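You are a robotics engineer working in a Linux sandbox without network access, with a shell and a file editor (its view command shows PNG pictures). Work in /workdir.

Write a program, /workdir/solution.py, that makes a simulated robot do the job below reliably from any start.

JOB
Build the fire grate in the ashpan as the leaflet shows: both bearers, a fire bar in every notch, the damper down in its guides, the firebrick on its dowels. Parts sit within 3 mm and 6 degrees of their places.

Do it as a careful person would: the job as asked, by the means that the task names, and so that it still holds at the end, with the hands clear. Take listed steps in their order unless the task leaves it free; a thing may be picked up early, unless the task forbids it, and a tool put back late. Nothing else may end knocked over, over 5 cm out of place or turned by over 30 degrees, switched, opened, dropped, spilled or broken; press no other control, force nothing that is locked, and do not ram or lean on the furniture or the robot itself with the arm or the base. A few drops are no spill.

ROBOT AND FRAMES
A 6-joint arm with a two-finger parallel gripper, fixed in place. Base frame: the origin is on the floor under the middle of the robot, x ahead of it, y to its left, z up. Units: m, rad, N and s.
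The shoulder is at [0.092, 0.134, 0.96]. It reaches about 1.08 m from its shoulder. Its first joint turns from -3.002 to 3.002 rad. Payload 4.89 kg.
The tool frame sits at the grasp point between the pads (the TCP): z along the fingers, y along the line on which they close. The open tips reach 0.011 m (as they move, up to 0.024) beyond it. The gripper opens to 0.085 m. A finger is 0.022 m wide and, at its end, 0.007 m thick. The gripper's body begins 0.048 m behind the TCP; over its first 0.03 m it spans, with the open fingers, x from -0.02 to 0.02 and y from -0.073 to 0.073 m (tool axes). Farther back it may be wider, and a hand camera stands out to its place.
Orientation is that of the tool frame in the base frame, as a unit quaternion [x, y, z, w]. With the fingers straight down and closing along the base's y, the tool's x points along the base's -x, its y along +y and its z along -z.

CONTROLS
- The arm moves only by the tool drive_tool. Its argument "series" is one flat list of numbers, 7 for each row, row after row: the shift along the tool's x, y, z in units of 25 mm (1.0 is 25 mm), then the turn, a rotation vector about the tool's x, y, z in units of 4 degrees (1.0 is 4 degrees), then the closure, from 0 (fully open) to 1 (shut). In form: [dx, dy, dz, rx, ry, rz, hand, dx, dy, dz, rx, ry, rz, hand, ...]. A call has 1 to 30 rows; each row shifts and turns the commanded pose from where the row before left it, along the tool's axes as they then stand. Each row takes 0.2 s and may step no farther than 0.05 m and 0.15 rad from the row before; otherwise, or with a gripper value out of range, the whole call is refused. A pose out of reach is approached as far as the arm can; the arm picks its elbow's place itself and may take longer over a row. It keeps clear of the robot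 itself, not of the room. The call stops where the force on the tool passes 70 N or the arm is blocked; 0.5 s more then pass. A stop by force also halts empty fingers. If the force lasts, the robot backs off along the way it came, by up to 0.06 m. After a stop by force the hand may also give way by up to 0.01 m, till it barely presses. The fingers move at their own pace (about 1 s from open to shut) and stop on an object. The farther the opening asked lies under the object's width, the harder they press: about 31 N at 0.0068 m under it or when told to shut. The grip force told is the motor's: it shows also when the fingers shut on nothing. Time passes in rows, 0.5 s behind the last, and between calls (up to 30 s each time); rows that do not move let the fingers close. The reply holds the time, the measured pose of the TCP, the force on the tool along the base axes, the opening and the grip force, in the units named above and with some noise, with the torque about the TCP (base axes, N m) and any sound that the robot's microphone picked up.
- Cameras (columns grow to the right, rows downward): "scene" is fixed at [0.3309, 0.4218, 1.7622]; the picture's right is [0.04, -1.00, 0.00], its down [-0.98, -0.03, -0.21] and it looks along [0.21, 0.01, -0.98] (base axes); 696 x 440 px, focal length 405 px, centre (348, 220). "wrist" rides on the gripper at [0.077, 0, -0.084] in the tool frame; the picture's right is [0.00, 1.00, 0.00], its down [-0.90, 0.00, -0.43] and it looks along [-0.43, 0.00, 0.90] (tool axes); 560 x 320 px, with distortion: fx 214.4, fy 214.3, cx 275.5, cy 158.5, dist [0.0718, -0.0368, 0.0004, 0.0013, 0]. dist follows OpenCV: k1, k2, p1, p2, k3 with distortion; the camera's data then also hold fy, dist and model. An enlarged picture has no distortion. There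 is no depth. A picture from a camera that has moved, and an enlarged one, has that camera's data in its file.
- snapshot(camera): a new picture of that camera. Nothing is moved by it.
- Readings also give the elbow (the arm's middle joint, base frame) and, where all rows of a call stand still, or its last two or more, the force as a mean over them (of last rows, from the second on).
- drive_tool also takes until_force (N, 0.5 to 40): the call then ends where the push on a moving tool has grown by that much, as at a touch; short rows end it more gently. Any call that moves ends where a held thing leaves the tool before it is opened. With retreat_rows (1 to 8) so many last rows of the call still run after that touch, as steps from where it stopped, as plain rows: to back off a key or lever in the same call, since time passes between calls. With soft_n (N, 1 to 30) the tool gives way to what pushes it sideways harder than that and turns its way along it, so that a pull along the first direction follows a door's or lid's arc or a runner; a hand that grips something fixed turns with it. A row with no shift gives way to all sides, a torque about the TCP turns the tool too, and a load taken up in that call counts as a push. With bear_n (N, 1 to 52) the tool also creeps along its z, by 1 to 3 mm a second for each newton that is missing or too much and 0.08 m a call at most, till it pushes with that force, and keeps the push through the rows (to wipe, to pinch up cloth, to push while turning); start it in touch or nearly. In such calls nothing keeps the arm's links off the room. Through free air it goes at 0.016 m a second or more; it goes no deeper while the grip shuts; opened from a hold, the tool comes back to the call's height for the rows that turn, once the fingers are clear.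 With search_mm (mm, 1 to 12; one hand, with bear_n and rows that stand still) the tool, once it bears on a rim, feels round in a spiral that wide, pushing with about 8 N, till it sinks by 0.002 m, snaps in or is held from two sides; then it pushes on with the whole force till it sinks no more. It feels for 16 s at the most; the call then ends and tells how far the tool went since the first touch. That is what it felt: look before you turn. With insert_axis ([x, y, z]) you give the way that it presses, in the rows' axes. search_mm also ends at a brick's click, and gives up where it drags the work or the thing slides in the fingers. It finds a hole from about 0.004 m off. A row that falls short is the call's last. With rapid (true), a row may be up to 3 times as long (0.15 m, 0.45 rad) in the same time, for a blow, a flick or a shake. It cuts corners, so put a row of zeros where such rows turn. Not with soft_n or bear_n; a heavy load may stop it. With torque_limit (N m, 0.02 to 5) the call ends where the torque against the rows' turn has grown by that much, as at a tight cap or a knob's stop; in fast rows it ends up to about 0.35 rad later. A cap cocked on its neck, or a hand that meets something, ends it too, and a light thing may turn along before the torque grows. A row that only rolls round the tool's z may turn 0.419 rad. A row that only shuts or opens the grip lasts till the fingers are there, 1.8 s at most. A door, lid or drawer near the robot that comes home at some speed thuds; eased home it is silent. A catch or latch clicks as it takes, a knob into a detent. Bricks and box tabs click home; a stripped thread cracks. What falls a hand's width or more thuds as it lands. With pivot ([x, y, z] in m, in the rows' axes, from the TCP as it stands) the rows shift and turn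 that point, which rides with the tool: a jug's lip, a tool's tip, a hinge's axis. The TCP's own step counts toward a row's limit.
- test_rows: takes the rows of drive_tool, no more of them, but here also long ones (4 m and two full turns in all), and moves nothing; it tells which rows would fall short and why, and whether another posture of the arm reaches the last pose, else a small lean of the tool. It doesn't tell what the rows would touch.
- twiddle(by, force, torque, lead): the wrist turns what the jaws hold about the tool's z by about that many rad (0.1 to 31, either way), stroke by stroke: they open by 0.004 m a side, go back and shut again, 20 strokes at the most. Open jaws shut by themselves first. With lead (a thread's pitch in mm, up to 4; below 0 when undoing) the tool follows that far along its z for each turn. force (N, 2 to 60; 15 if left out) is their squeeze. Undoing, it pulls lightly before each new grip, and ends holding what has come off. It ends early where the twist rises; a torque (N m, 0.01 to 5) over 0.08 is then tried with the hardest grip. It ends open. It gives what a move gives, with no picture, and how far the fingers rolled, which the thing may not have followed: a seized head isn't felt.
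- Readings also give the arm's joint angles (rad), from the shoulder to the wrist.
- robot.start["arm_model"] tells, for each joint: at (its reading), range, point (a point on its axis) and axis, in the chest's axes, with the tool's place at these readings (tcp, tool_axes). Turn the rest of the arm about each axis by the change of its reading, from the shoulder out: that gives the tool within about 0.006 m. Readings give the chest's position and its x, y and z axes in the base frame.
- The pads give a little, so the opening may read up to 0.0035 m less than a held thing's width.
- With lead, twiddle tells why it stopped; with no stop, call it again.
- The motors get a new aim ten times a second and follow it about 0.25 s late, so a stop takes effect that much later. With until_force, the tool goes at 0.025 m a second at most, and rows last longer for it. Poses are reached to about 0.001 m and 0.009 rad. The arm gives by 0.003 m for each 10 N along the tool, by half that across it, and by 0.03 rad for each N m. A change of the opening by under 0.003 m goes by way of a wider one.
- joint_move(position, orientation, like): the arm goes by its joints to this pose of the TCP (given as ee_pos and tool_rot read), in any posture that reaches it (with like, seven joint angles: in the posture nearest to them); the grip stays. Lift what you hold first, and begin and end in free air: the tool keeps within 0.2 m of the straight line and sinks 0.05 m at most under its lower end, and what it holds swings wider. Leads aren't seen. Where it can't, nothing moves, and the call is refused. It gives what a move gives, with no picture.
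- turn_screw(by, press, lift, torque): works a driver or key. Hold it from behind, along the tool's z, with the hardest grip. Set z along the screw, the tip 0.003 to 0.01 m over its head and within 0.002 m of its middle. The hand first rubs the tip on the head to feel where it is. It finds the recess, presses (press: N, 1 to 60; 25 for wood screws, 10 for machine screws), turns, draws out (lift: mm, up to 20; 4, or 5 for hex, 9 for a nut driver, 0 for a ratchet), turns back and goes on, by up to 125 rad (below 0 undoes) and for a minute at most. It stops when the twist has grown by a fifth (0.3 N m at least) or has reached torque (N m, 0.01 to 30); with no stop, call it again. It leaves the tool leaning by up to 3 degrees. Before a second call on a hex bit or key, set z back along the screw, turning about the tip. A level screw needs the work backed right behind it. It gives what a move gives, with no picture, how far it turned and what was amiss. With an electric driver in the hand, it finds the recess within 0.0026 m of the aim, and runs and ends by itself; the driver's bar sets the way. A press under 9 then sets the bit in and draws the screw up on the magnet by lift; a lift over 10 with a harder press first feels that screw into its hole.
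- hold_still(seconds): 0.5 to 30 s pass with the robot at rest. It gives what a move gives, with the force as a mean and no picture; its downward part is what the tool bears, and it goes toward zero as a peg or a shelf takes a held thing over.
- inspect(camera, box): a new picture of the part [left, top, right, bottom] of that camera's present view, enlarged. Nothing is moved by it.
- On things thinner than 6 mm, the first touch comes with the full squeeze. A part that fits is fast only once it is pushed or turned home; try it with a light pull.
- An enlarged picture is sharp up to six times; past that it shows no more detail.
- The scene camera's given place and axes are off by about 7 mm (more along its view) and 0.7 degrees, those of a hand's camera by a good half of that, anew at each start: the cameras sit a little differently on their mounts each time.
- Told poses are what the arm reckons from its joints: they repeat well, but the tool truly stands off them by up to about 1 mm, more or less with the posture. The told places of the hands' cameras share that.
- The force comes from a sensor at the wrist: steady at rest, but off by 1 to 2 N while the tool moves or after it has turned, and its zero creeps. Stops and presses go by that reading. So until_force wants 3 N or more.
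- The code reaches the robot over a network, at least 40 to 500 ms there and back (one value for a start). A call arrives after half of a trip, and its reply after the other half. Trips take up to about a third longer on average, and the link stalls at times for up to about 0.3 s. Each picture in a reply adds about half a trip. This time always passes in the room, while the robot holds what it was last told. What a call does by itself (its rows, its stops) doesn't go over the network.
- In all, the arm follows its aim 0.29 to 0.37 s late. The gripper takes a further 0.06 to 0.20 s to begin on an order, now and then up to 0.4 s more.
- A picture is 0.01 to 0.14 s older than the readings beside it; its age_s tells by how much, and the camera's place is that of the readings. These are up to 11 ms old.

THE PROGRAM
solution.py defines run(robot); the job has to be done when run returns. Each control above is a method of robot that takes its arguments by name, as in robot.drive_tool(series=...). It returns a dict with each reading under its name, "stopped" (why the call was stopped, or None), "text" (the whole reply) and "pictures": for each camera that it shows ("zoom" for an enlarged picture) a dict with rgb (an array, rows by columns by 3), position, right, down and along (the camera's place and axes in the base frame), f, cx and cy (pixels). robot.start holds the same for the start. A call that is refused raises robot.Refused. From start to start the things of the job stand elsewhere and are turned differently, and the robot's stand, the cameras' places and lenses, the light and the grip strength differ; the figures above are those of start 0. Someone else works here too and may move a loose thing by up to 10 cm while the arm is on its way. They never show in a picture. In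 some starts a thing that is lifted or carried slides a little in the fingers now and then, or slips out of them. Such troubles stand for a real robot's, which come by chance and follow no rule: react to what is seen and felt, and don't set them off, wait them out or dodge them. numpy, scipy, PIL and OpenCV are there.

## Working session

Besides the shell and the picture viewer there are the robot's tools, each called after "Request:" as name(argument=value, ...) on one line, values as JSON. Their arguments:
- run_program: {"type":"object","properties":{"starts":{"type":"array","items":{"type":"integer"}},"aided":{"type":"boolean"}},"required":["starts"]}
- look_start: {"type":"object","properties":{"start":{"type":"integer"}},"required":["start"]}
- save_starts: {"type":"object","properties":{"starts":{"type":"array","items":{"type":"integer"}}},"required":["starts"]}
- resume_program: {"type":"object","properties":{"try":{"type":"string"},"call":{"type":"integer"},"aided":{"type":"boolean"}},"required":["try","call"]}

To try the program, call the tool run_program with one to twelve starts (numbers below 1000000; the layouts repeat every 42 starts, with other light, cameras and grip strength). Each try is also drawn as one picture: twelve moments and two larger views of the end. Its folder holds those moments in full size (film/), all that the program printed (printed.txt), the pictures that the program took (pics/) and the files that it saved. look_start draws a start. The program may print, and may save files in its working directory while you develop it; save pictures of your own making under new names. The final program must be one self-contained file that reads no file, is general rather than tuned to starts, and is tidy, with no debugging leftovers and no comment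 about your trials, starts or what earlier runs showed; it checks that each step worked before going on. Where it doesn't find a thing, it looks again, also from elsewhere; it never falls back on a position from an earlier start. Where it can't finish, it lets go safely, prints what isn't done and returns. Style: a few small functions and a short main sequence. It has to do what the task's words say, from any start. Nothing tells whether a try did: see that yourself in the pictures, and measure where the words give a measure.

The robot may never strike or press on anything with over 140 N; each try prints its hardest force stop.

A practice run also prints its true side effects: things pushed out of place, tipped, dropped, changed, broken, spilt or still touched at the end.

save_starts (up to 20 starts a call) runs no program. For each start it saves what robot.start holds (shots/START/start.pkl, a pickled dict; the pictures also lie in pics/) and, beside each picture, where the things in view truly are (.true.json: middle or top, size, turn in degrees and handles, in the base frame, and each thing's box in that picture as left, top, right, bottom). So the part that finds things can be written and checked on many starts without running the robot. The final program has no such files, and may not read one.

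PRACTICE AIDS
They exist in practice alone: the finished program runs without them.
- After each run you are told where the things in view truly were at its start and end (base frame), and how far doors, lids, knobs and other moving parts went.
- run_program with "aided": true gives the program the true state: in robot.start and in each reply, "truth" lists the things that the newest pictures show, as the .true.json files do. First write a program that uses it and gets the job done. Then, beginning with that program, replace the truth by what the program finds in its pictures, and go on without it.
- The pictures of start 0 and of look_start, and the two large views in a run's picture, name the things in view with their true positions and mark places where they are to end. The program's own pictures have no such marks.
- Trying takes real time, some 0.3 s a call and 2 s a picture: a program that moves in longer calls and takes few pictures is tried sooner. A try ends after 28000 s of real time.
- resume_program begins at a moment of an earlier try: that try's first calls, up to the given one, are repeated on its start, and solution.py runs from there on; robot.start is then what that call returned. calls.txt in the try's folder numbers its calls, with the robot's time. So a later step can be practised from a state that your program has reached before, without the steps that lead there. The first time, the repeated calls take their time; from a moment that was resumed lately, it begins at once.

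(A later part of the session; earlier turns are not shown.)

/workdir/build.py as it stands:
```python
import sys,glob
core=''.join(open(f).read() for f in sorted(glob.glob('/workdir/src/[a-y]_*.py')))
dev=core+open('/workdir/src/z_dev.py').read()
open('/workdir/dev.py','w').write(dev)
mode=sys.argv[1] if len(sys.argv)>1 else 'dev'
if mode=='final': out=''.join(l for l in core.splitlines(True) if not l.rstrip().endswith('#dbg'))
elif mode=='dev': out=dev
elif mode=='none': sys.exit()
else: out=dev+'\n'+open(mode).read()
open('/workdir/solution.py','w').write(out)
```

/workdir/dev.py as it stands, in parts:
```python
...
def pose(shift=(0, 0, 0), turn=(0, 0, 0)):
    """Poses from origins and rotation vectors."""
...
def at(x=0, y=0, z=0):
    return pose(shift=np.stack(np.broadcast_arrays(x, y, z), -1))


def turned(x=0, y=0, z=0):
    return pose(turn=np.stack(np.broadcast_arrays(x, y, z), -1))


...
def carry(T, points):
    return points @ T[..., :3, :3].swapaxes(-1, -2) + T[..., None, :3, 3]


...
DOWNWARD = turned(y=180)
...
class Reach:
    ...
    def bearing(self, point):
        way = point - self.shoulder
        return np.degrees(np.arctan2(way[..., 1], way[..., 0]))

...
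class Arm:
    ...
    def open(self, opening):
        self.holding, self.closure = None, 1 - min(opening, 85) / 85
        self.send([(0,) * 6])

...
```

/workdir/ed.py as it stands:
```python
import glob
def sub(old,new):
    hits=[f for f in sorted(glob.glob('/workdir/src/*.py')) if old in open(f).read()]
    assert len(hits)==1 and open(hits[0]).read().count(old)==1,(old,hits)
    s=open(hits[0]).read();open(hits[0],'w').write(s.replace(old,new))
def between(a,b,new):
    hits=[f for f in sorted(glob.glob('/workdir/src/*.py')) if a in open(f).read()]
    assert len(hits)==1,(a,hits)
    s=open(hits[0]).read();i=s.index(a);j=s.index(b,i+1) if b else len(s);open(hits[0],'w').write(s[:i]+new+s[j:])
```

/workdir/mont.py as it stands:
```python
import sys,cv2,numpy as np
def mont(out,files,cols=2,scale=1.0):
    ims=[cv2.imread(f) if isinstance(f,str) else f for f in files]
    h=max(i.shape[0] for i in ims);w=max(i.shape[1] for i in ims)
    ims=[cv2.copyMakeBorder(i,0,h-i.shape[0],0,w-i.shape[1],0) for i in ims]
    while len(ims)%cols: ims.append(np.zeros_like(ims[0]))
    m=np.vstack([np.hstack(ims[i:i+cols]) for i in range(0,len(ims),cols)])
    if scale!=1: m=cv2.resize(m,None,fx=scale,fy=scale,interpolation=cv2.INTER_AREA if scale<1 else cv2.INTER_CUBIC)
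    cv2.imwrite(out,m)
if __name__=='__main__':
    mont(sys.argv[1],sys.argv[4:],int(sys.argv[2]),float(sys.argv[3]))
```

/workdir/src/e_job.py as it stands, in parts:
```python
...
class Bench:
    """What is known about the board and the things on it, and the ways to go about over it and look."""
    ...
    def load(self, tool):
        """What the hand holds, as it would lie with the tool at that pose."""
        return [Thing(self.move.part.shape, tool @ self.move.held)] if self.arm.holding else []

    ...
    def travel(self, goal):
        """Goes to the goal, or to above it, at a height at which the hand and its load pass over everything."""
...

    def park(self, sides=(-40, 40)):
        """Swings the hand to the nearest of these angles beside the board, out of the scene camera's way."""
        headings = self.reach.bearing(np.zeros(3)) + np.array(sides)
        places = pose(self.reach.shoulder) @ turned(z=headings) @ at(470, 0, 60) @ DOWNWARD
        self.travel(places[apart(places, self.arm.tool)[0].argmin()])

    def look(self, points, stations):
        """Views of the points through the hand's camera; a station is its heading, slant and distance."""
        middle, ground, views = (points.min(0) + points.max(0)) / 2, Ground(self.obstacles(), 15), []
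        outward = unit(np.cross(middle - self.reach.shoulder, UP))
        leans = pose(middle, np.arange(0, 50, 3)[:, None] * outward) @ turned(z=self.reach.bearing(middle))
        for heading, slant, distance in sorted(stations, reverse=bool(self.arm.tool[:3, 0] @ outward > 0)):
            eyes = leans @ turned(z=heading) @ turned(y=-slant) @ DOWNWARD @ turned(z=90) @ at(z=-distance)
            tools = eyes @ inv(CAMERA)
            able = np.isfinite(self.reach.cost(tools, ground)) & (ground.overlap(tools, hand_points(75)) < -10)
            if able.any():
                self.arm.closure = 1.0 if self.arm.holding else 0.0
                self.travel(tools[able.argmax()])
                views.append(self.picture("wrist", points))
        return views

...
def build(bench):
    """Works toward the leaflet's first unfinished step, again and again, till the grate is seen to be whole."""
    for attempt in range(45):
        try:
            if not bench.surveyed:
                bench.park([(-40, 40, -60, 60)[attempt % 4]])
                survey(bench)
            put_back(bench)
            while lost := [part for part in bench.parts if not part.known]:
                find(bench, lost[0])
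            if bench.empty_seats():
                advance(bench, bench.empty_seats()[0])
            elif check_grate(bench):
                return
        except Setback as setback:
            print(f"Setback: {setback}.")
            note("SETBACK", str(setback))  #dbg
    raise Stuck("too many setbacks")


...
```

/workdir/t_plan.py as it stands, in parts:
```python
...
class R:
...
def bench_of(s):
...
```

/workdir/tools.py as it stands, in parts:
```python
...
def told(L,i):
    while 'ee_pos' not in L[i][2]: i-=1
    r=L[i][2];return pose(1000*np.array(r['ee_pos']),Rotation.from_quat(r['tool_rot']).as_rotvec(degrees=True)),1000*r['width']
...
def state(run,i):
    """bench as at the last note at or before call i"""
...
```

View /workdir/o/a.png

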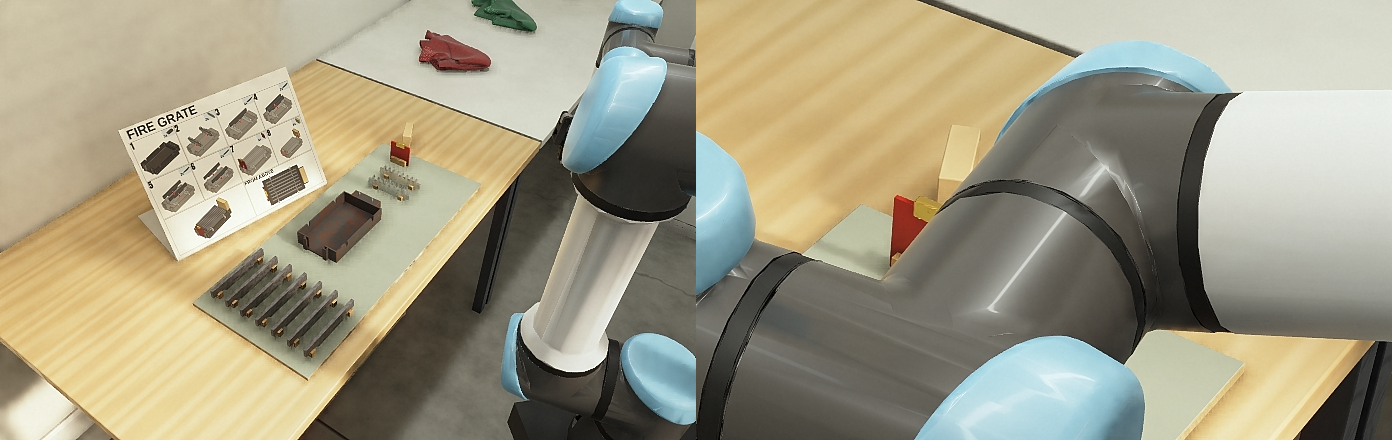

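```bash
cd /workdir && cat > t.py <<'E'
from tools import *
import glob
ims=[]
for d in sorted(glob.glob('runs/025_start*')):
    run=d[5:];L,b,a=state(run,17)
    cam=1000*np.array(L[0][2]['pictures']['scene']['position']);c=carry(inv(b.board.pose),cam)[0]
    out=[]
    for i in (1,16):
        T,_=told(L,i);p=(inv(b.board.pose)@T)[:3,3]
        out.append((b.reach.bearing(p)-b.reach.bearing(np.zeros(3))).round())
    print(run,cam.round(),'cam bearing rel',(b.reach.bearing(c)-b.reach.bearing(np.zeros(3))).round(),'parks',out,b.board.pose[:3,3].round(),L[16][2]['elbow'],L[0][2]['ee_pos'])
    ims.append(cv2.resize(L[24][2]['pictures']['zoom']['rgb'][...,::-1],(348,220)))
cv2.imwrite('o/a.png',np.vstack([np.hstack(ims[i:i+4]) for i in (0,4,8)]))
E
python3 t.py
```

```text
025_start420 [ 378.  129. 1809.] cam bearing rel -12.0 parks [np.float64(-33.0), np.float64(-40.0)] [647. 392. 749.] [0.0409, 0.0161, 1.384] [0.0695, 0.507, 1.0023]
025_start421 [ 519.   41. 1761.] cam bearing rel -29.0 parks [np.float64(-33.0), np.float64(40.0)] [682. 427. 750.] [0.0429, -0.0139, 1.384] [0.5889, 0.013, 0.9913]
025_start424 [ 584.   11. 1756.] cam bearing rel -26.0 parks [np.float64(-40.0), np.float64(-40.0)] [753. 357. 749.] [0.0432, 0.0169, 1.3841] [0.5014, 0.4069, 1.0603]
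025_start428 [ 416.  285. 1781.] cam bearing rel 14.0 parks [np.float64(-40.0), np.float64(40.0)] [682. 285. 748.] [0.0401, -0.012, 1.3838] [0.2685, 0.465, 1.0842]
025_start431 [-330.  501. 1701.] cam bearing rel 99.0 parks [np.float64(-42.0), np.float64(40.0)] [646. 322. 749.] [0.0411, -0.0132, 1.384] [0.5819, 0.0541, 1.0407]
025_start436 [ 361.  197. 1750.] cam bearing rel 3.0 parks [np.float64(-39.0), np.float64(-40.0)] [682. 357. 749.] [0.0441, 0.016, 1.384] [0.3104, 0.371, 1.0496]
025_start439 [ 592. -109. 2038.] cam bearing rel -44.0 parks [np.float64(-33.0), np.float64(40.0)] [612. 357. 749.] [0.0409, -0.0161, 1.384] [0.1779, 0.4289, 0.9921]
025_start440 [ 654.  -34. 2042.] cam bearing rel -38.0 parks [np.float64(-32.0), np.float64(40.0)] [717. 463. 748.] [0.0428, -0.014, 1.3839] [0.3057, 0.3802, 1.0987]
025_start441 [ 738. -112. 1801.] cam bearing rel -34.0 parks [np.float64(-32.0), np.float64(-40.0)] [682. 286. 749.] [0.0441, 0.0181, 1.3838] [0.404, 0.3631, 1.0738]
025_start444 [ 364.  337. 1745.] cam bearing rel 15.0 parks [np.float64(-37.0), np.float64(-40.0)] [612. 357. 749.] [0.0427, 0.0149, 1.3839] [0.5397, 0.0265, 1.0821]
025_start446 [ 566.   86. 1759.] cam bearing rel -15.0 parks [np.float64(-33.0), np.float64(40.0)] [682. 287. 749.] [0.04, -0.0118, 1.3842] [0.5445, -0.0966, 1.0957]
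025_start449 [ 567.  -86. 1771.] cam bearing rel -29.0 parks [np.float64(-32.0), np.float64(-40.0)] [682. 216. 749.] [0.0461, 0.0199, 1.3839] [0.3873, 0.375, 1.074]
```

View /workdir/o/a.png

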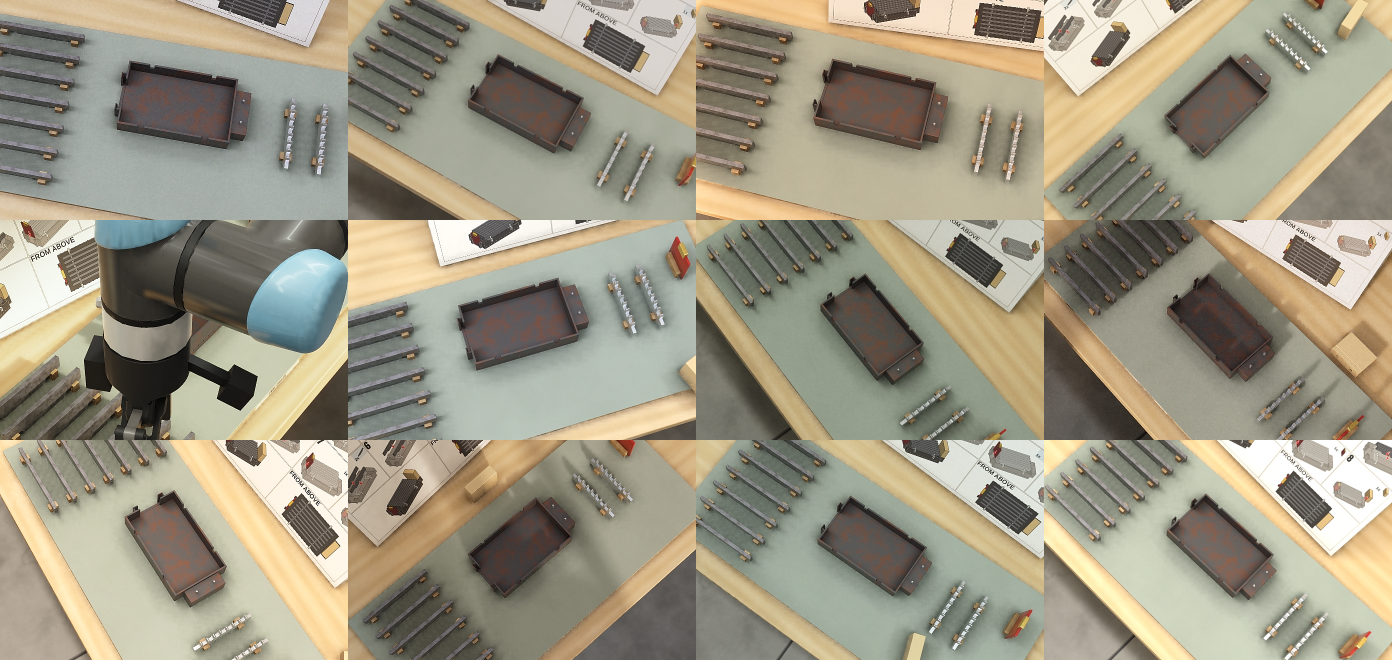

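```bash
cd /workdir && cat > e.py <<'E'
from ed import *
between('''    def park(self, sides=(-40, 40)):''','''    def look(self''','''    def park(self, angle=40):
        """Swings the hand aside by that angle, away from the scene camera and out of its sight of the board."""
        eye = carry(inv(self.board.pose), 1000 * np.array(self.robot.start["pictures"]["scene"]["position"]))[0]
        side = 1 if np.cross(self.reach.shoulder, eye)[2] > 0 else -1
        heading = self.reach.bearing(np.zeros(3)) + side * angle
        self.travel(pose(self.reach.shoulder) @ turned(z=heading) @ at(470, 0, 60) @ DOWNWARD)

''')
sub("bench.park([(-40, 40, -60, 60)[attempt % 4]])","bench.park((40, -40, 60, -60)[attempt % 4])")
E
python3 e.py; python3 build.py dev; cat > t.py <<'E'
from t_plan import *
for s in range(30):
    d=pickle.load(open(f'shots/{s}/start.pkl','rb'));cam=1000*np.array(d['pictures']['scene']['position'])
    out=[]
    for b in (Bench(R(d)),bench_of(s)):
        b.travel=lambda T:out.append((b.board.pose@T)[:2,3].round())
        b.park()
    c=carry(inv(b.board.pose),cam)[0]
    print(s,cam.round(),((b.reach.bearing(c)-b.reach.bearing(np.zeros(3))+180)%360-180).round(),out,np.round(d['ee_pos'],2))
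E
python3 t.py
```

```text
0 [ 331.  422. 1762.] 24.0 [array([530.,   9.]), array([527., -51.])] [0.56 0.02 1.07]
1 [ 689.   19. 1788.] -33.0 [array([128., 465.]), array([185., 453.])] [0.17 0.56 1.09]
2 [ 503.  241. 1773.] -4.0 [array([184., 453.]), array([198., 449.])] [0.38 0.27 1.05]
3 [ 335.  157. 2138.] -2.0 [array([197., 450.]), array([207., 446.])] [0.19 0.5  1.02]
4 [ 778.  -26. 1751.] -29.0 [array([220., 442.]), array([242., 433.])] [0.36 0.34 1.09]
5 [ 729.   85. 1709.] -26.0 [array([126., 465.]), array([198., 449.])] [0.24 0.49 1.09]
6 [ 402.  204. 1743.] -4.0 [array([181., 454.]), array([185., 453.])] [0.55 0.13 1.06]
7 [ 536.   23. 1747.] -23.0 [array([245., 432.]), array([250., 430.])] [0.41 0.26 1.03]
8 [ 682.  -27. 1737.] -27.0 [array([216., 443.]), array([261., 425.])] [0.28 0.48 1.02]
9 [ 806.  179. 1768.] -25.0 [array([156., 460.]), array([152., 461.])] [0.33 0.32 1.  ]
10 [ 438.  191. 1740.] -8.0 [array([172., 456.]), array([180., 454.])] [0.57 0.05 1.06]
11 [ 327.  225. 1795.] 11.0 [array([530.,  -4.]), array([521., -92.])] [0.51 0.14 1.07]
12 [ 497.  150. 1768.] -16.0 [array([102., 468.]), array([185., 453.])] [0.38 0.26 1.08]
13 [ 676.  110. 1774.] -16.0 [array([226., 440.]), array([250., 430.])] [0.59 0.09 1.03]
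14 [ 535.   54. 1773.] -18.0 [array([208., 446.]), array([261., 425.])] [ 0.56 -0.01  1.1 ]
15 [ 488.   14. 2058.] -30.0 [array([178., 455.]), array([207., 446.])] [0.37 0.46 1.03]
16 [ 537.   91. 1796.] -19.0 [array([178., 455.]), array([222., 441.])] [ 0.55 -0.12  1.06]
17 [ 276.  376. 1794.] 32.0 [array([525., -70.]), array([520., -95.])] [0.18 0.55 1.04]
18 [ 332.   26. 2044.] -28.0 [array([177., 455.]), array([192., 451.])] [0.53 0.34 1.02]
19 [ 413.  186. 1795.] -5.0 [array([201., 448.]), array([198., 449.])] [0.1  0.53 0.99]
20 [ 596.  287. 1769.] -7.0 [array([171., 457.]), array([180., 454.])] [0.4  0.34 1.03]
21 [ 711.  -74. 1816.] -31.0 [array([205., 447.]), array([261., 425.])] [0.31 0.3  1.05]
22 [ 499.  258. 1751.] -0.0 [array([212., 445.]), array([215., 444.])] [0.31 0.48 1.06]
23 [ 446.   99. 1741.] -22.0 [array([ 69., 470.]), array([169., 457.])] [0.56 0.07 1.  ]
24 [ 296.  192. 2082.] 6.0 [array([528., -46.]), array([526., -58.])] [0.51 0.36 1.08]
25 [ 675.  117. 1824.] -20.0 [array([172., 457.]), array([215., 444.])] [ 0.61 -0.13  1.07]
26 [ 582.  -42. 1725.] -29.0 [array([190., 452.]), array([261., 425.])] [0.42 0.47 1.09]
27 [ 270.  511. 1825.] 33.0 [array([530., -19.]), array([528., -45.])] [0.1  0.49 1.05]
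28 [ 668.  -10. 1760.] -27.0 [array([176., 455.]), array([250., 430.])] [0.34 0.31 1.01]
29 [ 626.  -63. 1780.] -25.0 [array([278., 417.]), array([301., 403.])] [0.43 0.38 1.05]
```

```bash
cd /workdir && cat > e.py <<'E'
from ed import *
sub('''        side = 1 if np.cross(self.reach.shoulder, eye)[2] > 0 else -1
        heading = self.reach.bearing(np.zeros(3)) + side * angle
''','''        ahead = self.reach.bearing(np.zeros(3))
        heading = ahead + (angle if (self.reach.bearing(eye) - ahead + 25) % 360 > 180 else -angle)
''')
E
python3 e.py; python3 build.py dev; python3 -c "print([s for s in range(1008,1100) if s%42<30][:60])"
```

```text
[1008, 1009, 1010, 1011, 1012, 1013, 1014, 1015, 1016, 1017, 1018, 1019, 1020, 1021, 1022, 1023, 1024, 1025, 1026, 1027, 1028, 1029, 1030, 1031, 1032, 1033, 1034, 1035, 1036, 1037, 1050, 1051, 1052, 1053, 1054, 1055, 1056, 1057, 1058, 1059, 1060, 1061, 1062, 1063, 1064, 1065, 1066, 1067, 1068, 1069, 1070, 1071, 1072, 1073, 1074, 1075, 1076, 1077, 1078, 1079]
```

Request:
save_starts(starts=[1008,1009,1010,1011,1012,1013,1014,1015,1016,1017,1018,1019,1020,1021,1022,1023,1024,1025,1026,1027])

```text
shots/1008: start.pkl, pics/000_scene.true.json, pics/000_wrist.true.json
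shots/1009: start.pkl, pics/000_scene.true.json, pics/000_wrist.true.json
shots/1010: start.pkl, pics/000_scene.true.json, pics/000_wrist.true.json
shots/1011: start.pkl, pics/000_scene.true.json, pics/000_wrist.true.json
shots/1012: start.pkl, pics/000_scene.true.json, pics/000_wrist.true.json
shots/1013: start.pkl, pics/000_scene.true.json, pics/000_wrist.true.json
shots/1014: start.pkl, pics/000_scene.true.json, pics/000_wrist.true.json
shots/1015: start.pkl, pics/000_scene.true.json, pics/000_wrist.true.json
shots/1016: start.pkl, pics/000_scene.true.json, pics/000_wrist.true.json
shots/1017: start.pkl, pics/000_scene.true.json, pics/000_wrist.true.json
shots/1018: start.pkl, pics/000_scene.true.json, pics/000_wrist.true.json
shots/1019: start.pkl, pics/000_scene.true.json, pics/000_wrist.true.json
shots/1020: start.pkl, pics/000_scene.true.json, pics/000_wrist.true.json
shots/1021: start.pkl, pics/000_scene.true.json, pics/000_wrist.true.json
shots/1022: start.pkl, pics/000_scene.true.json, pics/000_wrist.true.json
shots/1023: start.pkl, pics/000_scene.true.json, pics/000_wrist.true.json
shots/1024: start.pkl, pics/000_scene.true.json, pics/000_wrist.true.json
shots/1025: start.pkl, pics/000_scene.true.json, pics/000_wrist.true.json
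shots/1026: start.pkl, pics/000_scene.true.json, pics/000_wrist.true.json
shots/1027: start.pkl, pics/000_scene.true.json, pics/000_wrist.true.json
```

Request:
save_starts(starts=[1028,1029,1030,1031,1032,1033,1034,1035,1036,1037,1050,1051,1052,1053,1054,1055,1056,1057,1058,1059])

```text
shots/1028: start.pkl, pics/000_scene.true.json, pics/000_wrist.true.json
shots/1029: start.pkl, pics/000_scene.true.json, pics/000_wrist.true.json
shots/1030: start.pkl, pics/000_scene.true.json, pics/000_wrist.true.json
shots/1031: start.pkl, pics/000_scene.true.json, pics/000_wrist.true.json
shots/1032: start.pkl, pics/000_scene.true.json, pics/000_wrist.true.json
shots/1033: start.pkl, pics/000_scene.true.json, pics/000_wrist.true.json
shots/1034: start.pkl, pics/000_scene.true.json, pics/000_wrist.true.json
shots/1035: start.pkl, pics/000_scene.true.json, pics/000_wrist.true.json
shots/1036: start.pkl, pics/000_scene.true.json, pics/000_wrist.true.json
shots/1037: start.pkl, pics/000_scene.true.json, pics/000_wrist.true.json
shots/1050: start.pkl, pics/000_scene.true.json, pics/000_wrist.true.json
shots/1051: start.pkl, pics/000_scene.true.json, pics/000_wrist.true.json
shots/1052: start.pkl, pics/000_scene.true.json, pics/000_wrist.true.json
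shots/1053: start.pkl, pics/000_scene.true.json, pics/000_wrist.true.json
shots/1054: start.pkl, pics/000_scene.true.json, pics/000_wrist.true.json
shots/1055: start.pkl, pics/000_scene.true.json, pics/000_wrist.true.json
shots/1056: start.pkl, pics/000_scene.true.json, pics/000_wrist.true.json
shots/1057: start.pkl, pics/000_scene.true.json, pics/000_wrist.true.json
shots/1058: start.pkl, pics/000_scene.true.json, pics/000_wrist.true.json
shots/1059: start.pkl, pics/000_scene.true.json, pics/000_wrist.true.json
```

Request:
save_starts(starts=[1060,1061,1062,1063,1064,1065,1066,1067,1068,1069,1070,1071,1072,1073,1074,1075,1076,1077,1078,1079])

```text
shots/1060: start.pkl, pics/000_scene.true.json, pics/000_wrist.true.json
shots/1061: start.pkl, pics/000_scene.true.json, pics/000_wrist.true.json
shots/1062: start.pkl, pics/000_scene.true.json, pics/000_wrist.true.json
shots/1063: start.pkl, pics/000_scene.true.json, pics/000_wrist.true.json
shots/1064: start.pkl, pics/000_scene.true.json, pics/000_wrist.true.json
shots/1065: start.pkl, pics/000_scene.true.json, pics/000_wrist.true.json
shots/1066: start.pkl, pics/000_scene.true.json, pics/000_wrist.true.json
shots/1067: start.pkl, pics/000_scene.true.json, pics/000_wrist.true.json
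shots/1068: start.pkl, pics/000_scene.true.json, pics/000_wrist.true.json
shots/1069: start.pkl, pics/000_scene.true.json, pics/000_wrist.true.json
shots/1070: start.pkl, pics/000_scene.true.json, pics/000_wrist.true.json
shots/1071: start.pkl, pics/000_scene.true.json, pics/000_wrist.true.json
shots/1072: start.pkl, pics/000_scene.true.json, pics/000_wrist.true.json
shots/1073: start.pkl, pics/000_scene.true.json, pics/000_wrist.true.json
shots/1074: start.pkl, pics/000_scene.true.json, pics/000_wrist.true.json
shots/1075: start.pkl, pics/000_scene.true.json, pics/000_wrist.true.json
shots/1076: start.pkl, pics/000_scene.true.json, pics/000_wrist.true.json
shots/1077: start.pkl, pics/000_scene.true.json, pics/000_wrist.true.json
shots/1078: start.pkl, pics/000_scene.true.json, pics/000_wrist.true.json
shots/1079: start.pkl, pics/000_scene.true.json, pics/000_wrist.true.json
```

```bash
cd /workdir && cat > t.py <<'E'
from t_plan import *
rows=[];ims=[]
SS=[s for s in range(1008,1080) if s%42<30]
for s in SS:
    d=pickle.load(open(f'shots/{s}/start.pkl','rb'));p=d['pictures']['scene'];cam=1000*np.array(p['position'])
    b=bench_of(s%42);c=carry(inv(b.board.pose),cam)[0]
    rel=((b.reach.bearing(c)-b.reach.bearing(np.zeros(3))+180)%360-180).round()
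    w=d['pictures']['wrist']['rgb']
    rows.append((s,cam.round(),rel,round(p['f']/norm(c),2),p['rgb'].mean((0,1)).round(),w.mean((0,1)).round()))
    im=cv2.resize(p['rgb'][...,::-1],(174,110),interpolation=cv2.INTER_AREA);cv2.putText(im,str(s),(2,12),0,.45,(0,0,255),1);ims.append(im)
for r in sorted(rows,key=lambda r:r[2])[:4]+sorted(rows,key=lambda r:r[2])[-6:]: print(*r)
print()
for r in sorted(rows,key=lambda r:r[3])[:3]: print(*r)
print()
for r in sorted(rows,key=lambda r:r[5].mean())[:3]+sorted(rows,key=lambda r:r[5].mean())[-3:]: print(*r)
cv2.imwrite('o/a.png',np.vstack([np.hstack(ims[i:i+10]) for i in range(0,60,10)]))
E
python3 t.py
```

```text
1071 [1216. -693. 1646.] -56.0 0.42 [121. 119. 106.] [124. 116.  99.]
1013 [1030. -157. 1438.] -42.0 0.54 [143. 130. 110.] [125. 116.  98.]
1066 [ 662.  -35. 1725.] -33.0 0.47 [139. 129. 108.] [136. 125. 103.]
1029 [ 407.  -40. 1790.] -31.0 0.53 [136. 127. 105.] [103.  99.  85.]
1009 [ 320.  408. 1755.] 23.0 0.42 [144. 132. 107.] [133. 120.  95.]
1035 [ 337.  491. 1748.] 26.0 0.4 [175. 164. 138.] [120. 111.  91.]
1031 [ 161.  324. 1703.] 36.0 0.41 [156. 151. 129.] [134. 120.  98.]
1061 [ 176.  636. 1618.] 51.0 0.51 [183. 171. 146.] [138. 134. 118.]
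1078 [  22.  441. 1501.] 69.0 0.52 [145. 135. 110.] [141. 135. 114.]
1016 [  17.  528. 1437.] 70.0 0.53 [122. 113.  94.] [96. 91. 76.]

1019 [ 356.  366. 1796.] 22.0 0.34 [155. 149. 131.] [118. 107.  91.]
1058 [ 452.  235. 1828.] 6.0 0.38 [166. 154. 134.] [143. 136. 119.]
1067 [ 501.  380. 1754.] 13.0 0.38 [141. 137. 119.] [118. 112.  96.]

1033 [ 466.  138. 1733.] -12.0 0.58 [165. 148. 123.] [97. 88. 72.]
1016 [  17.  528. 1437.] 70.0 0.53 [122. 113.  94.] [96. 91. 76.]
1060 [ 663.  147. 1775.] -21.0 0.49 [144. 135. 120.] [96. 89. 78.]
1023 [ 486.  149. 1726.] -13.0 0.58 [182. 160. 122.] [153. 142. 116.]
1014 [ 465.  267. 1767.] -1.0 0.57 [187. 177. 145.] [158. 151. 130.]
1073 [ 379.  250. 1772.] 1.0 0.41 [172. 162. 146.] [187. 177. 150.]
```

View /workdir/o/a.png

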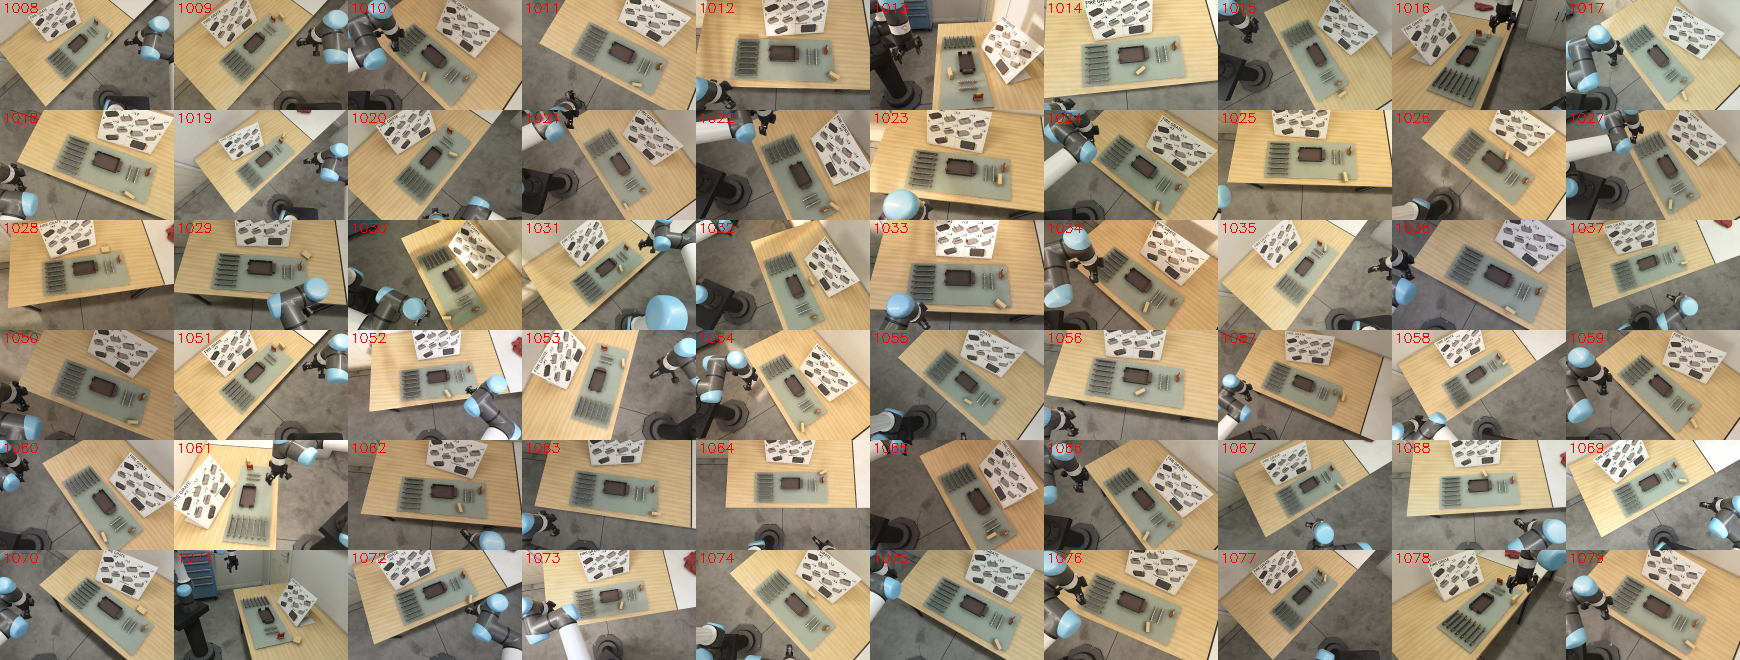

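Request:
run_program(starts=[1012,1013,1016,1019,1030,1033,1036,1052,1061,1071,1073,1078], aided=false)

```text
start 1012: the program ran to its end; ended at 682 s after 257 calls; force stops 0; side effects: none; picture: runs/029_start1012/film.png
truly, at the start (base frame, m): grate bearer middle [0.894, 0.244, 0.765], turned -45.0 degrees; grate bearer middle [0.93, 0.209, 0.765], turned -45.0 degrees; fire bar middle [0.495, 0.445, 0.763], turned -45.0 degrees; fire bar middle [0.523, 0.474, 0.763], turned -45.0 degrees; fire bar middle [0.552, 0.502, 0.763], turned -45.0 degrees; fire bar middle [0.58, 0.53, 0.763], turned -45.0 degrees; fire bar middle [0.608, 0.559, 0.763], turned -45.0 degrees; fire bar middle [0.636, 0.587, 0.763], turned -45.0 degrees; fire bar middle [0.665, 0.615, 0.763], turned -45.0 degrees; damper plate middle [1.011, 0.191, 0.781], turned -45.0 degrees; firebrick middle [0.909, 0.038, 0.775], turned 15.0 degrees
truly, at the end (base frame, m): grate bearer middle [0.742, 0.417, 0.78], turned -45.0 degrees; grate bearer middle [0.813, 0.346, 0.78], turned -45.0 degrees; fire bar middle [0.493, 0.445, 0.766], turned -44.0 degrees; fire bar middle [0.804, 0.409, 0.791], turned -45.0 degrees; fire bar middle [0.796, 0.4, 0.791], turned -45.0 degrees; fire bar middle [0.787, 0.391, 0.791], turned -45.0 degrees; fire bar middle [0.777, 0.381, 0.791], turned -45.0 degrees; fire bar middle [0.768, 0.372, 0.791], turned -45.0 degrees; fire bar middle [0.759, 0.363, 0.791], turned -45.0 degrees; damper plate middle [1.011, 0.191, 0.781], turned -45.0 degrees; firebrick middle [0.909, 0.038, 0.775], turned 15.0 degrees
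Setback: the part slipped out of the fingers.
Setback: the part slipped out of the fingers.
Setback: the part slipped out of the fingers.
Stopped: the fire bar lies where the hand cannot take it.
Not in place: fire bar, damper plate, firebrick
real 1495

start 1013: the program ran to its end; ended at 579 s after 252 calls; force stops 0; side effects: none; picture: runs/029_start1013/film.png
truly, at the start (base frame, m): grate bearer middle [0.753, 0.244, 0.765], turned -45.0 degrees; grate bearer middle [0.788, 0.209, 0.765], turned -45.0 degrees; fire bar middle [0.354, 0.445, 0.763], turned -45.0 degrees; fire bar middle [0.382, 0.474, 0.763], turned -45.0 degrees; fire bar middle [0.41, 0.502, 0.763], turned -45.0 degrees; fire bar middle [0.438, 0.53, 0.763], turned -45.0 degrees; fire bar middle [0.467, 0.559, 0.763], turned -45.0 degrees; fire bar middle [0.495, 0.587, 0.763], turned -45.0 degrees; fire bar middle [0.523, 0.615, 0.763], turned -45.0 degrees; damper plate middle [0.87, 0.191, 0.781], turned -45.0 degrees; firebrick middle [0.634, 0.214, 0.775], turned 55.0 degrees; fire grate board middle [0.612, 0.357, 0.752], turned -45.0 degrees; ashpan middle [0.642, 0.376, 0.767], turned -45.0 degrees
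truly, at the end (base frame, m): grate bearer middle [0.602, 0.417, 0.78], turned -45.0 degrees; grate bearer middle [0.672, 0.347, 0.78], turned -45.0 degrees; fire bar middle [0.61, 0.354, 0.791], turned -45.0 degrees; fire bar middle [0.665, 0.41, 0.791], turned -45.0 degrees; fire bar middle [0.655, 0.401, 0.791], turned -45.0 degrees; fire bar middle [0.646, 0.392, 0.791], turned -45.0 degrees; fire bar middle [0.636, 0.382, 0.791], turned -45.0 degrees; fire bar middle [0.628, 0.373, 0.791], turned -45.0 degrees; fire bar middle [0.618, 0.364, 0.791], turned -45.0 degrees; damper plate middle [0.573, 0.446, 0.785], turned -45.0 degrees; firebrick middle [0.708, 0.311, 0.805], turned -45.0 degrees
Setback: the firebrick seems to have moved.
The fire grate is built.
real 1300

start 1016: the program ran to its end; ended at 534 s after 237 calls; force stops 0; side effects: none; picture: runs/029_start1016/film.png
truly, at the start (base frame, m): grate bearer middle [0.824, 0.173, 0.765], turned -45.0 degrees; grate bearer middle [0.859, 0.138, 0.765], turned -45.0 degrees; fire bar middle [0.424, 0.375, 0.763], turned -45.0 degrees; fire bar middle [0.453, 0.403, 0.763], turned -45.0 degrees; fire bar middle [0.481, 0.431, 0.763], turned -45.0 degrees; fire bar middle [0.509, 0.46, 0.763], turned -45.0 degrees; fire bar middle [0.537, 0.488, 0.763], turned -45.0 degrees; fire bar middle [0.566, 0.516, 0.763], turned -45.0 degrees; fire bar middle [0.594, 0.544, 0.763], turned -45.0 degrees; damper plate middle [0.94, 0.12, 0.781], turned -45.0 degrees; firebrick middle [0.887, 0.044, 0.775], turned 56.0 degrees; fire grate board middle [0.682, 0.286, 0.752], turned -45.0 degrees; ashpan middle [0.713, 0.305, 0.767], turned -45.0 degrees
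truly, at the end (base frame, m): grate bearer middle [0.671, 0.346, 0.78], turned -45.0 degrees; grate bearer middle [0.742, 0.275, 0.78], turned -45.0 degrees; fire bar middle [0.679, 0.283, 0.791], turned -45.0 degrees; fire bar middle [0.734, 0.338, 0.791], turned -45.0 degrees; fire bar middle [0.726, 0.329, 0.791], turned -45.0 degrees; fire bar middle [0.716, 0.319, 0.791], turned -45.0 degrees; fire bar middle [0.707, 0.31, 0.791], turned -45.0 degrees; fire bar middle [0.698, 0.301, 0.791], turned -45.0 degrees; fire bar middle [0.688, 0.292, 0.791], turned -45.0 degrees; damper plate middle [0.643, 0.375, 0.785], turned -45.0 degrees; firebrick middle [0.778, 0.24, 0.805], turned -45.0 degrees
The fire grate is built.
real 1216

start 1019: the program ran to its end; ended at 555 s after 238 calls; force stops 0; side effects: none; picture: runs/029_start1019/film.png
truly, at the start (base frame, m): grate bearer middle [0.788, 0.209, 0.765], turned -45.0 degrees; grate bearer middle [0.824, 0.173, 0.765], turned -45.0 degrees; fire bar middle [0.389, 0.41, 0.763], turned -45.0 degrees; fire bar middle [0.417, 0.438, 0.763], turned -45.0 degrees; fire bar middle [0.445, 0.467, 0.763], turned -45.0 degrees; fire bar middle [0.474, 0.495, 0.763], turned -45.0 degrees; fire bar middle [0.502, 0.523, 0.763], turned -45.0 degrees; fire bar middle [0.53, 0.552, 0.763], turned -45.0 degrees; fire bar middle [0.559, 0.58, 0.763], turned -45.0 degrees; damper plate middle [0.905, 0.156, 0.781], turned -45.0 degrees; firebrick middle [0.991, 0.114, 0.766], turned -111.0 degrees
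truly, at the end (base frame, m): grate bearer middle [0.636, 0.382, 0.78], turned -45.0 degrees; grate bearer middle [0.707, 0.311, 0.78], turned -45.0 degrees; fire bar middle [0.645, 0.318, 0.791], turned -45.0 degrees; fire bar middle [0.699, 0.373, 0.791], turned -45.0 degrees; fire bar middle [0.69, 0.365, 0.791], turned -45.0 degrees; fire bar middle [0.682, 0.355, 0.791], turned -45.0 degrees; fire bar middle [0.672, 0.346, 0.791], turned -45.0 degrees; fire bar middle [0.663, 0.336, 0.791], turned -45.0 degrees; fire bar middle [0.653, 0.327, 0.791], turned -45.0 degrees; damper plate middle [0.608, 0.411, 0.785], turned -45.0 degrees; firebrick middle [0.743, 0.276, 0.805], turned -45.0 degrees
The fire grate is built.
real 1243

start 1030: the program ran to its end; ended at 573 s after 237 calls; force stops 0; side effects: none; picture: runs/029_start1030/film.png
truly, at the start (base frame, m): grate bearer middle [0.859, 0.279, 0.765], turned -45.0 degrees; grate bearer middle [0.894, 0.244, 0.765], turned -45.0 degrees; fire bar middle [0.46, 0.481, 0.763], turned -45.0 degrees; fire bar middle [0.488, 0.509, 0.763], turned -45.0 degrees; fire bar middle [0.516, 0.537, 0.763], turned -45.0 degrees; fire bar middle [0.544, 0.566, 0.763], turned -45.0 degrees; fire bar middle [0.573, 0.594, 0.763], turned -45.0 degrees; fire bar middle [0.601, 0.622, 0.763], turned -45.0 degrees; fire bar middle [0.629, 0.651, 0.763], turned -45.0 degrees; damper plate middle [0.976, 0.226, 0.781], turned -45.0 degrees; firebrick middle [0.777, 0.101, 0.773], turned -73.0 degrees; fire grate board middle [0.718, 0.392, 0.752], turned -45.0 degrees; ashpan middle [0.748, 0.412, 0.767], turned -45.0 degrees
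truly, at the end (base frame, m): grate bearer middle [0.707, 0.453, 0.78], turned -45.0 degrees; grate bearer middle [0.778, 0.382, 0.78], turned -45.0 degrees; fire bar middle [0.716, 0.39, 0.791], turned -45.0 degrees; fire bar middle [0.771, 0.445, 0.791], turned -45.0 degrees; fire bar middle [0.761, 0.436, 0.791], turned -45.0 degrees; fire bar middle [0.753, 0.427, 0.791], turned -45.0 degrees; fire bar middle [0.743, 0.418, 0.791], turned -45.0 degrees; fire bar middle [0.733, 0.409, 0.791], turned -45.0 degrees; fire bar middle [0.724, 0.4, 0.791], turned -45.0 degrees; damper plate middle [0.679, 0.481, 0.785], turned -45.0 degrees; firebrick middle [0.814, 0.346, 0.805], turned -45.0 degrees
The fire grate is built.
real 1239

start 1033: the program ran to its end; ended at 591 s after 237 calls; force stops 0; side effects: none; picture: runs/029_start1033/film.png
truly, at the start (base frame, m): grate bearer middle [0.859, 0.279, 0.765], turned -45.0 degrees; grate bearer middle [0.894, 0.244, 0.765], turned -45.0 degrees; fire bar middle [0.46, 0.481, 0.763], turned -45.0 degrees; fire bar middle [0.488, 0.509, 0.763], turned -45.0 degrees; fire bar middle [0.516, 0.537, 0.763], turned -45.0 degrees; fire bar middle [0.544, 0.566, 0.763], turned -45.0 degrees; fire bar middle [0.573, 0.594, 0.763], turned -45.0 degrees; fire bar middle [0.601, 0.622, 0.763], turned -45.0 degrees; fire bar middle [0.629, 0.651, 0.763], turned -45.0 degrees; damper plate middle [0.976, 0.226, 0.781], turned -45.0 degrees; firebrick middle [0.81, 0.1, 0.775], turned -175.0 degrees; fire grate board middle [0.718, 0.392, 0.752], turned -45.0 degrees; ashpan middle [0.748, 0.412, 0.767], turned -45.0 degrees
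truly, at the end (base frame, m): grate bearer middle [0.708, 0.453, 0.78], turned -45.0 degrees; grate bearer middle [0.778, 0.382, 0.78], turned -45.0 degrees; fire bar middle [0.715, 0.39, 0.791], turned -45.0 degrees; fire bar middle [0.771, 0.445, 0.791], turned -45.0 degrees; fire bar middle [0.761, 0.436, 0.791], turned -45.0 degrees; fire bar middle [0.752, 0.427, 0.791], turned -45.0 degrees; fire bar middle [0.743, 0.418, 0.791], turned -45.0 degrees; fire bar middle [0.734, 0.409, 0.791], turned -45.0 degrees; fire bar middle [0.724, 0.399, 0.791], turned -45.0 degrees; damper plate middle [0.678, 0.481, 0.785], turned -45.0 degrees; firebrick middle [0.814, 0.347, 0.805], turned 135.0 degrees
The fire grate is built.
real 1262

start 1036: the program ran to its end; ended at 635 s after 256 calls; force stops 0; side effects: none; picture: runs/029_start1036/film.png
truly, at the start (base frame, m): grate bearer middle [0.859, 0.209, 0.765], turned -45.0 degrees; grate bearer middle [0.894, 0.173, 0.765], turned -45.0 degrees; fire bar middle [0.46, 0.41, 0.763], turned -45.0 degrees; fire bar middle [0.488, 0.438, 0.763], turned -45.0 degrees; fire bar middle [0.516, 0.467, 0.763], turned -45.0 degrees; fire bar middle [0.544, 0.495, 0.763], turned -45.0 degrees; fire bar middle [0.573, 0.523, 0.763], turned -45.0 degrees; fire bar middle [0.601, 0.552, 0.763], turned -45.0 degrees; fire bar middle [0.629, 0.58, 0.763], turned -45.0 degrees; damper plate middle [0.976, 0.156, 0.781], turned -45.0 degrees; firebrick middle [0.738, 0.094, 0.775], turned -140.0 degrees
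truly, at the end (base frame, m): grate bearer middle [0.707, 0.382, 0.78], turned -45.0 degrees; grate bearer middle [0.778, 0.311, 0.78], turned -45.0 degrees; fire bar middle [0.715, 0.318, 0.791], turned -45.0 degrees; fire bar middle [0.77, 0.374, 0.791], turned -45.0 degrees; fire bar middle [0.761, 0.364, 0.791], turned -45.0 degrees; fire bar middle [0.752, 0.355, 0.791], turned -45.0 degrees; fire bar middle [0.743, 0.346, 0.791], turned -45.0 degrees; fire bar middle [0.733, 0.337, 0.791], turned -45.0 degrees; fire bar middle [0.724, 0.328, 0.791], turned -45.0 degrees; damper plate middle [0.678, 0.411, 0.785], turned -45.0 degrees; firebrick middle [0.813, 0.276, 0.805], turned 135.0 degrees
Setback: the part slipped out of the fingers.
The fire grate is built.
real 1320

start 1052: the program ran to its end; ended at 573 s after 237 calls; force stops 0; side effects: none; picture: runs/029_start1052/film.png
truly, at the start (base frame, m): grate bearer middle [0.753, 0.244, 0.765], turned -45.0 degrees; grate bearer middle [0.788, 0.209, 0.765], turned -45.0 degrees; fire bar middle [0.354, 0.445, 0.763], turned -45.0 degrees; fire bar middle [0.382, 0.474, 0.763], turned -45.0 degrees; fire bar middle [0.41, 0.502, 0.763], turned -45.0 degrees; fire bar middle [0.438, 0.53, 0.763], turned -45.0 degrees; fire bar middle [0.467, 0.559, 0.763], turned -45.0 degrees; fire bar middle [0.495, 0.587, 0.763], turned -45.0 degrees; fire bar middle [0.523, 0.615, 0.763], turned -45.0 degrees; damper plate middle [0.87, 0.191, 0.781], turned -45.0 degrees; firebrick middle [0.561, 0.214, 0.775], turned -19.0 degrees; ashpan middle [0.642, 0.376, 0.767], turned -45.0 degrees; fire grate board middle [0.612, 0.357, 0.752], turned -45.0 degrees
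truly, at the end (base frame, m): grate bearer middle [0.601, 0.417, 0.78], turned -45.0 degrees; grate bearer middle [0.672, 0.346, 0.78], turned -45.0 degrees; fire bar middle [0.609, 0.354, 0.791], turned -45.0 degrees; fire bar middle [0.664, 0.41, 0.791], turned -45.0 degrees; fire bar middle [0.655, 0.4, 0.791], turned -45.0 degrees; fire bar middle [0.646, 0.391, 0.791], turned -45.0 degrees; fire bar middle [0.636, 0.381, 0.791], turned -45.0 degrees; fire bar middle [0.627, 0.373, 0.791], turned -45.0 degrees; fire bar middle [0.618, 0.364, 0.791], turned -45.0 degrees; damper plate middle [0.573, 0.446, 0.785], turned -45.0 degrees; firebrick middle [0.708, 0.311, 0.805], turned -45.0 degrees
The fire grate is built.
real 1231

start 1061: the program ran to its end; ended at 533 s after 237 calls; force stops 0; side effects: none; picture: runs/029_start1061/film.png
truly, at the start (base frame, m): grate bearer middle [0.788, 0.209, 0.765], turned -45.0 degrees; grate bearer middle [0.824, 0.173, 0.765], turned -45.0 degrees; fire bar middle [0.389, 0.41, 0.763], turned -45.0 degrees; fire bar middle [0.417, 0.438, 0.763], turned -45.0 degrees; fire bar middle [0.445, 0.467, 0.763], turned -45.0 degrees; fire bar middle [0.474, 0.495, 0.763], turned -45.0 degrees; fire bar middle [0.502, 0.523, 0.763], turned -45.0 degrees; fire bar middle [0.53, 0.552, 0.763], turned -45.0 degrees; fire bar middle [0.559, 0.58, 0.763], turned -45.0 degrees; damper plate middle [0.905, 0.156, 0.781], turned -45.0 degrees; firebrick middle [0.991, 0.114, 0.766], turned -111.0 degrees; fire grate board middle [0.647, 0.322, 0.752], turned -45.0 degrees; ashpan middle [0.677, 0.341, 0.767], turned -45.0 degrees
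truly, at the end (base frame, m): grate bearer middle [0.637, 0.382, 0.78], turned -45.0 degrees; grate bearer middle [0.707, 0.311, 0.78], turned -45.0 degrees; fire bar middle [0.645, 0.319, 0.791], turned -44.0 degrees; fire bar middle [0.7, 0.374, 0.791], turned -45.0 degrees; fire bar middle [0.69, 0.365, 0.791], turned -45.0 degrees; fire bar middle [0.681, 0.356, 0.791], turned -45.0 degrees; fire bar middle [0.672, 0.346, 0.791], turned -45.0 degrees; fire bar middle [0.663, 0.337, 0.791], turned -45.0 degrees; fire bar middle [0.653, 0.328, 0.791], turned -45.0 degrees; damper plate middle [0.608, 0.41, 0.785], turned -45.0 degrees; firebrick middle [0.743, 0.275, 0.805], turned -45.0 degrees
The fire grate is built.
real 1192

start 1071: the program ran to its end; ended at 731 s after 253 calls; force stops 0; side effects: none; picture: runs/029_start1071/film.png
truly, at the start (base frame, m): grate bearer middle [0.824, 0.173, 0.765], turned -45.0 degrees; grate bearer middle [0.859, 0.138, 0.765], turned -45.0 degrees; fire bar middle [0.424, 0.375, 0.763], turned -45.0 degrees; fire bar middle [0.453, 0.403, 0.763], turned -45.0 degrees; fire bar middle [0.481, 0.431, 0.763], turned -45.0 degrees; fire bar middle [0.509, 0.46, 0.763], turned -45.0 degrees; fire bar middle [0.537, 0.488, 0.763], turned -45.0 degrees; fire bar middle [0.566, 0.516, 0.763], turned -45.0 degrees; fire bar middle [0.594, 0.544, 0.763], turned -45.0 degrees; damper plate middle [0.94, 0.12, 0.781], turned -45.0 degrees; firebrick middle [1.06, 0.164, 0.751], turned 175.0 degrees
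truly, at the end (base frame, m): grate bearer middle [0.671, 0.346, 0.78], turned -45.0 degrees; grate bearer middle [0.742, 0.275, 0.78], turned -45.0 degrees; fire bar middle [0.679, 0.283, 0.791], turned -45.0 degrees; fire bar middle [0.735, 0.338, 0.791], turned -45.0 degrees; fire bar middle [0.725, 0.33, 0.791], turned -45.0 degrees; fire bar middle [0.717, 0.32, 0.791], turned -45.0 degrees; fire bar middle [0.706, 0.31, 0.791], turned -45.0 degrees; fire bar middle [0.698, 0.301, 0.791], turned -45.0 degrees; fire bar middle [0.689, 0.292, 0.791], turned -45.0 degrees; damper plate middle [0.643, 0.375, 0.785], turned -45.0 degrees; firebrick middle [0.778, 0.24, 0.805], turned -45.0 degrees
The fire grate is built.
real 1422

start 1073: the program ran to its end; ended at 601 s after 237 calls; force stops 0; side effects: none; picture: runs/029_start1073/film.png
truly, at the start (base frame, m): grate bearer middle [0.682, 0.244, 0.765], turned -45.0 degrees; grate bearer middle [0.718, 0.209, 0.765], turned -45.0 degrees; fire bar middle [0.283, 0.445, 0.763], turned -45.0 degrees; fire bar middle [0.311, 0.474, 0.763], turned -45.0 degrees; fire bar middle [0.339, 0.502, 0.763], turned -45.0 degrees; fire bar middle [0.368, 0.53, 0.763], turned -45.0 degrees; fire bar middle [0.396, 0.559, 0.763], turned -45.0 degrees; fire bar middle [0.424, 0.587, 0.763], turned -45.0 degrees; fire bar middle [0.453, 0.615, 0.763], turned -45.0 degrees; damper plate middle [0.799, 0.191, 0.781], turned -45.0 degrees; firebrick middle [0.554, 0.24, 0.775], turned 111.0 degrees
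truly, at the end (base frame, m): grate bearer middle [0.53, 0.417, 0.78], turned -45.0 degrees; grate bearer middle [0.601, 0.346, 0.78], turned -45.0 degrees; fire bar middle [0.537, 0.354, 0.791], turned 135.0 degrees; fire bar middle [0.593, 0.409, 0.791], turned 135.0 degrees; fire bar middle [0.584, 0.4, 0.791], turned 135.0 degrees; fire bar middle [0.575, 0.39, 0.791], turned 135.0 degrees; fire bar middle [0.566, 0.381, 0.791], turned 135.0 degrees; fire bar middle [0.556, 0.373, 0.791], turned 135.0 degrees; fire bar middle [0.547, 0.363, 0.791], turned 135.0 degrees; damper plate middle [0.501, 0.446, 0.785], turned -45.0 degrees; firebrick middle [0.637, 0.311, 0.805], turned 135.0 degrees
The fire grate is built.
real 1284

start 1078: the program ran to its end; ended at 559 s after 237 calls; force stops 0; side effects: none; picture: runs/029_start1078/film.png
truly, at the start (base frame, m): grate bearer middle [0.859, 0.209, 0.765], turned -45.0 degrees; grate bearer middle [0.894, 0.173, 0.765], turned -45.0 degrees; fire bar middle [0.46, 0.41, 0.763], turned -45.0 degrees; fire bar middle [0.488, 0.438, 0.763], turned -45.0 degrees; fire bar middle [0.516, 0.467, 0.763], turned -45.0 degrees; fire bar middle [0.544, 0.495, 0.763], turned -45.0 degrees; fire bar middle [0.573, 0.523, 0.763], turned -45.0 degrees; fire bar middle [0.601, 0.552, 0.763], turned -45.0 degrees; fire bar middle [0.629, 0.58, 0.763], turned -45.0 degrees; damper plate middle [0.976, 0.156, 0.781], turned -45.0 degrees; firebrick middle [0.738, 0.094, 0.775], turned -140.0 degrees; fire grate board middle [0.718, 0.322, 0.752], turned -45.0 degrees; ashpan middle [0.748, 0.341, 0.767], turned -45.0 degrees
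truly, at the end (base frame, m): grate bearer middle [0.707, 0.382, 0.78], turned -45.0 degrees; grate bearer middle [0.778, 0.311, 0.78], turned -45.0 degrees; fire bar middle [0.715, 0.319, 0.791], turned -45.0 degrees; fire bar middle [0.77, 0.374, 0.791], turned -45.0 degrees; fire bar middle [0.76, 0.365, 0.791], turned -45.0 degrees; fire bar middle [0.752, 0.356, 0.791], turned -45.0 degrees; fire bar middle [0.743, 0.346, 0.791], turned -45.0 degrees; fire bar middle [0.733, 0.337, 0.791], turned -45.0 degrees; fire bar middle [0.724, 0.328, 0.791], turned -45.0 degrees; damper plate middle [0.679, 0.411, 0.785], turned -45.0 degrees; firebrick middle [0.813, 0.276, 0.805], turned 135.0 degrees
The fire grate is built.
real 1230
```

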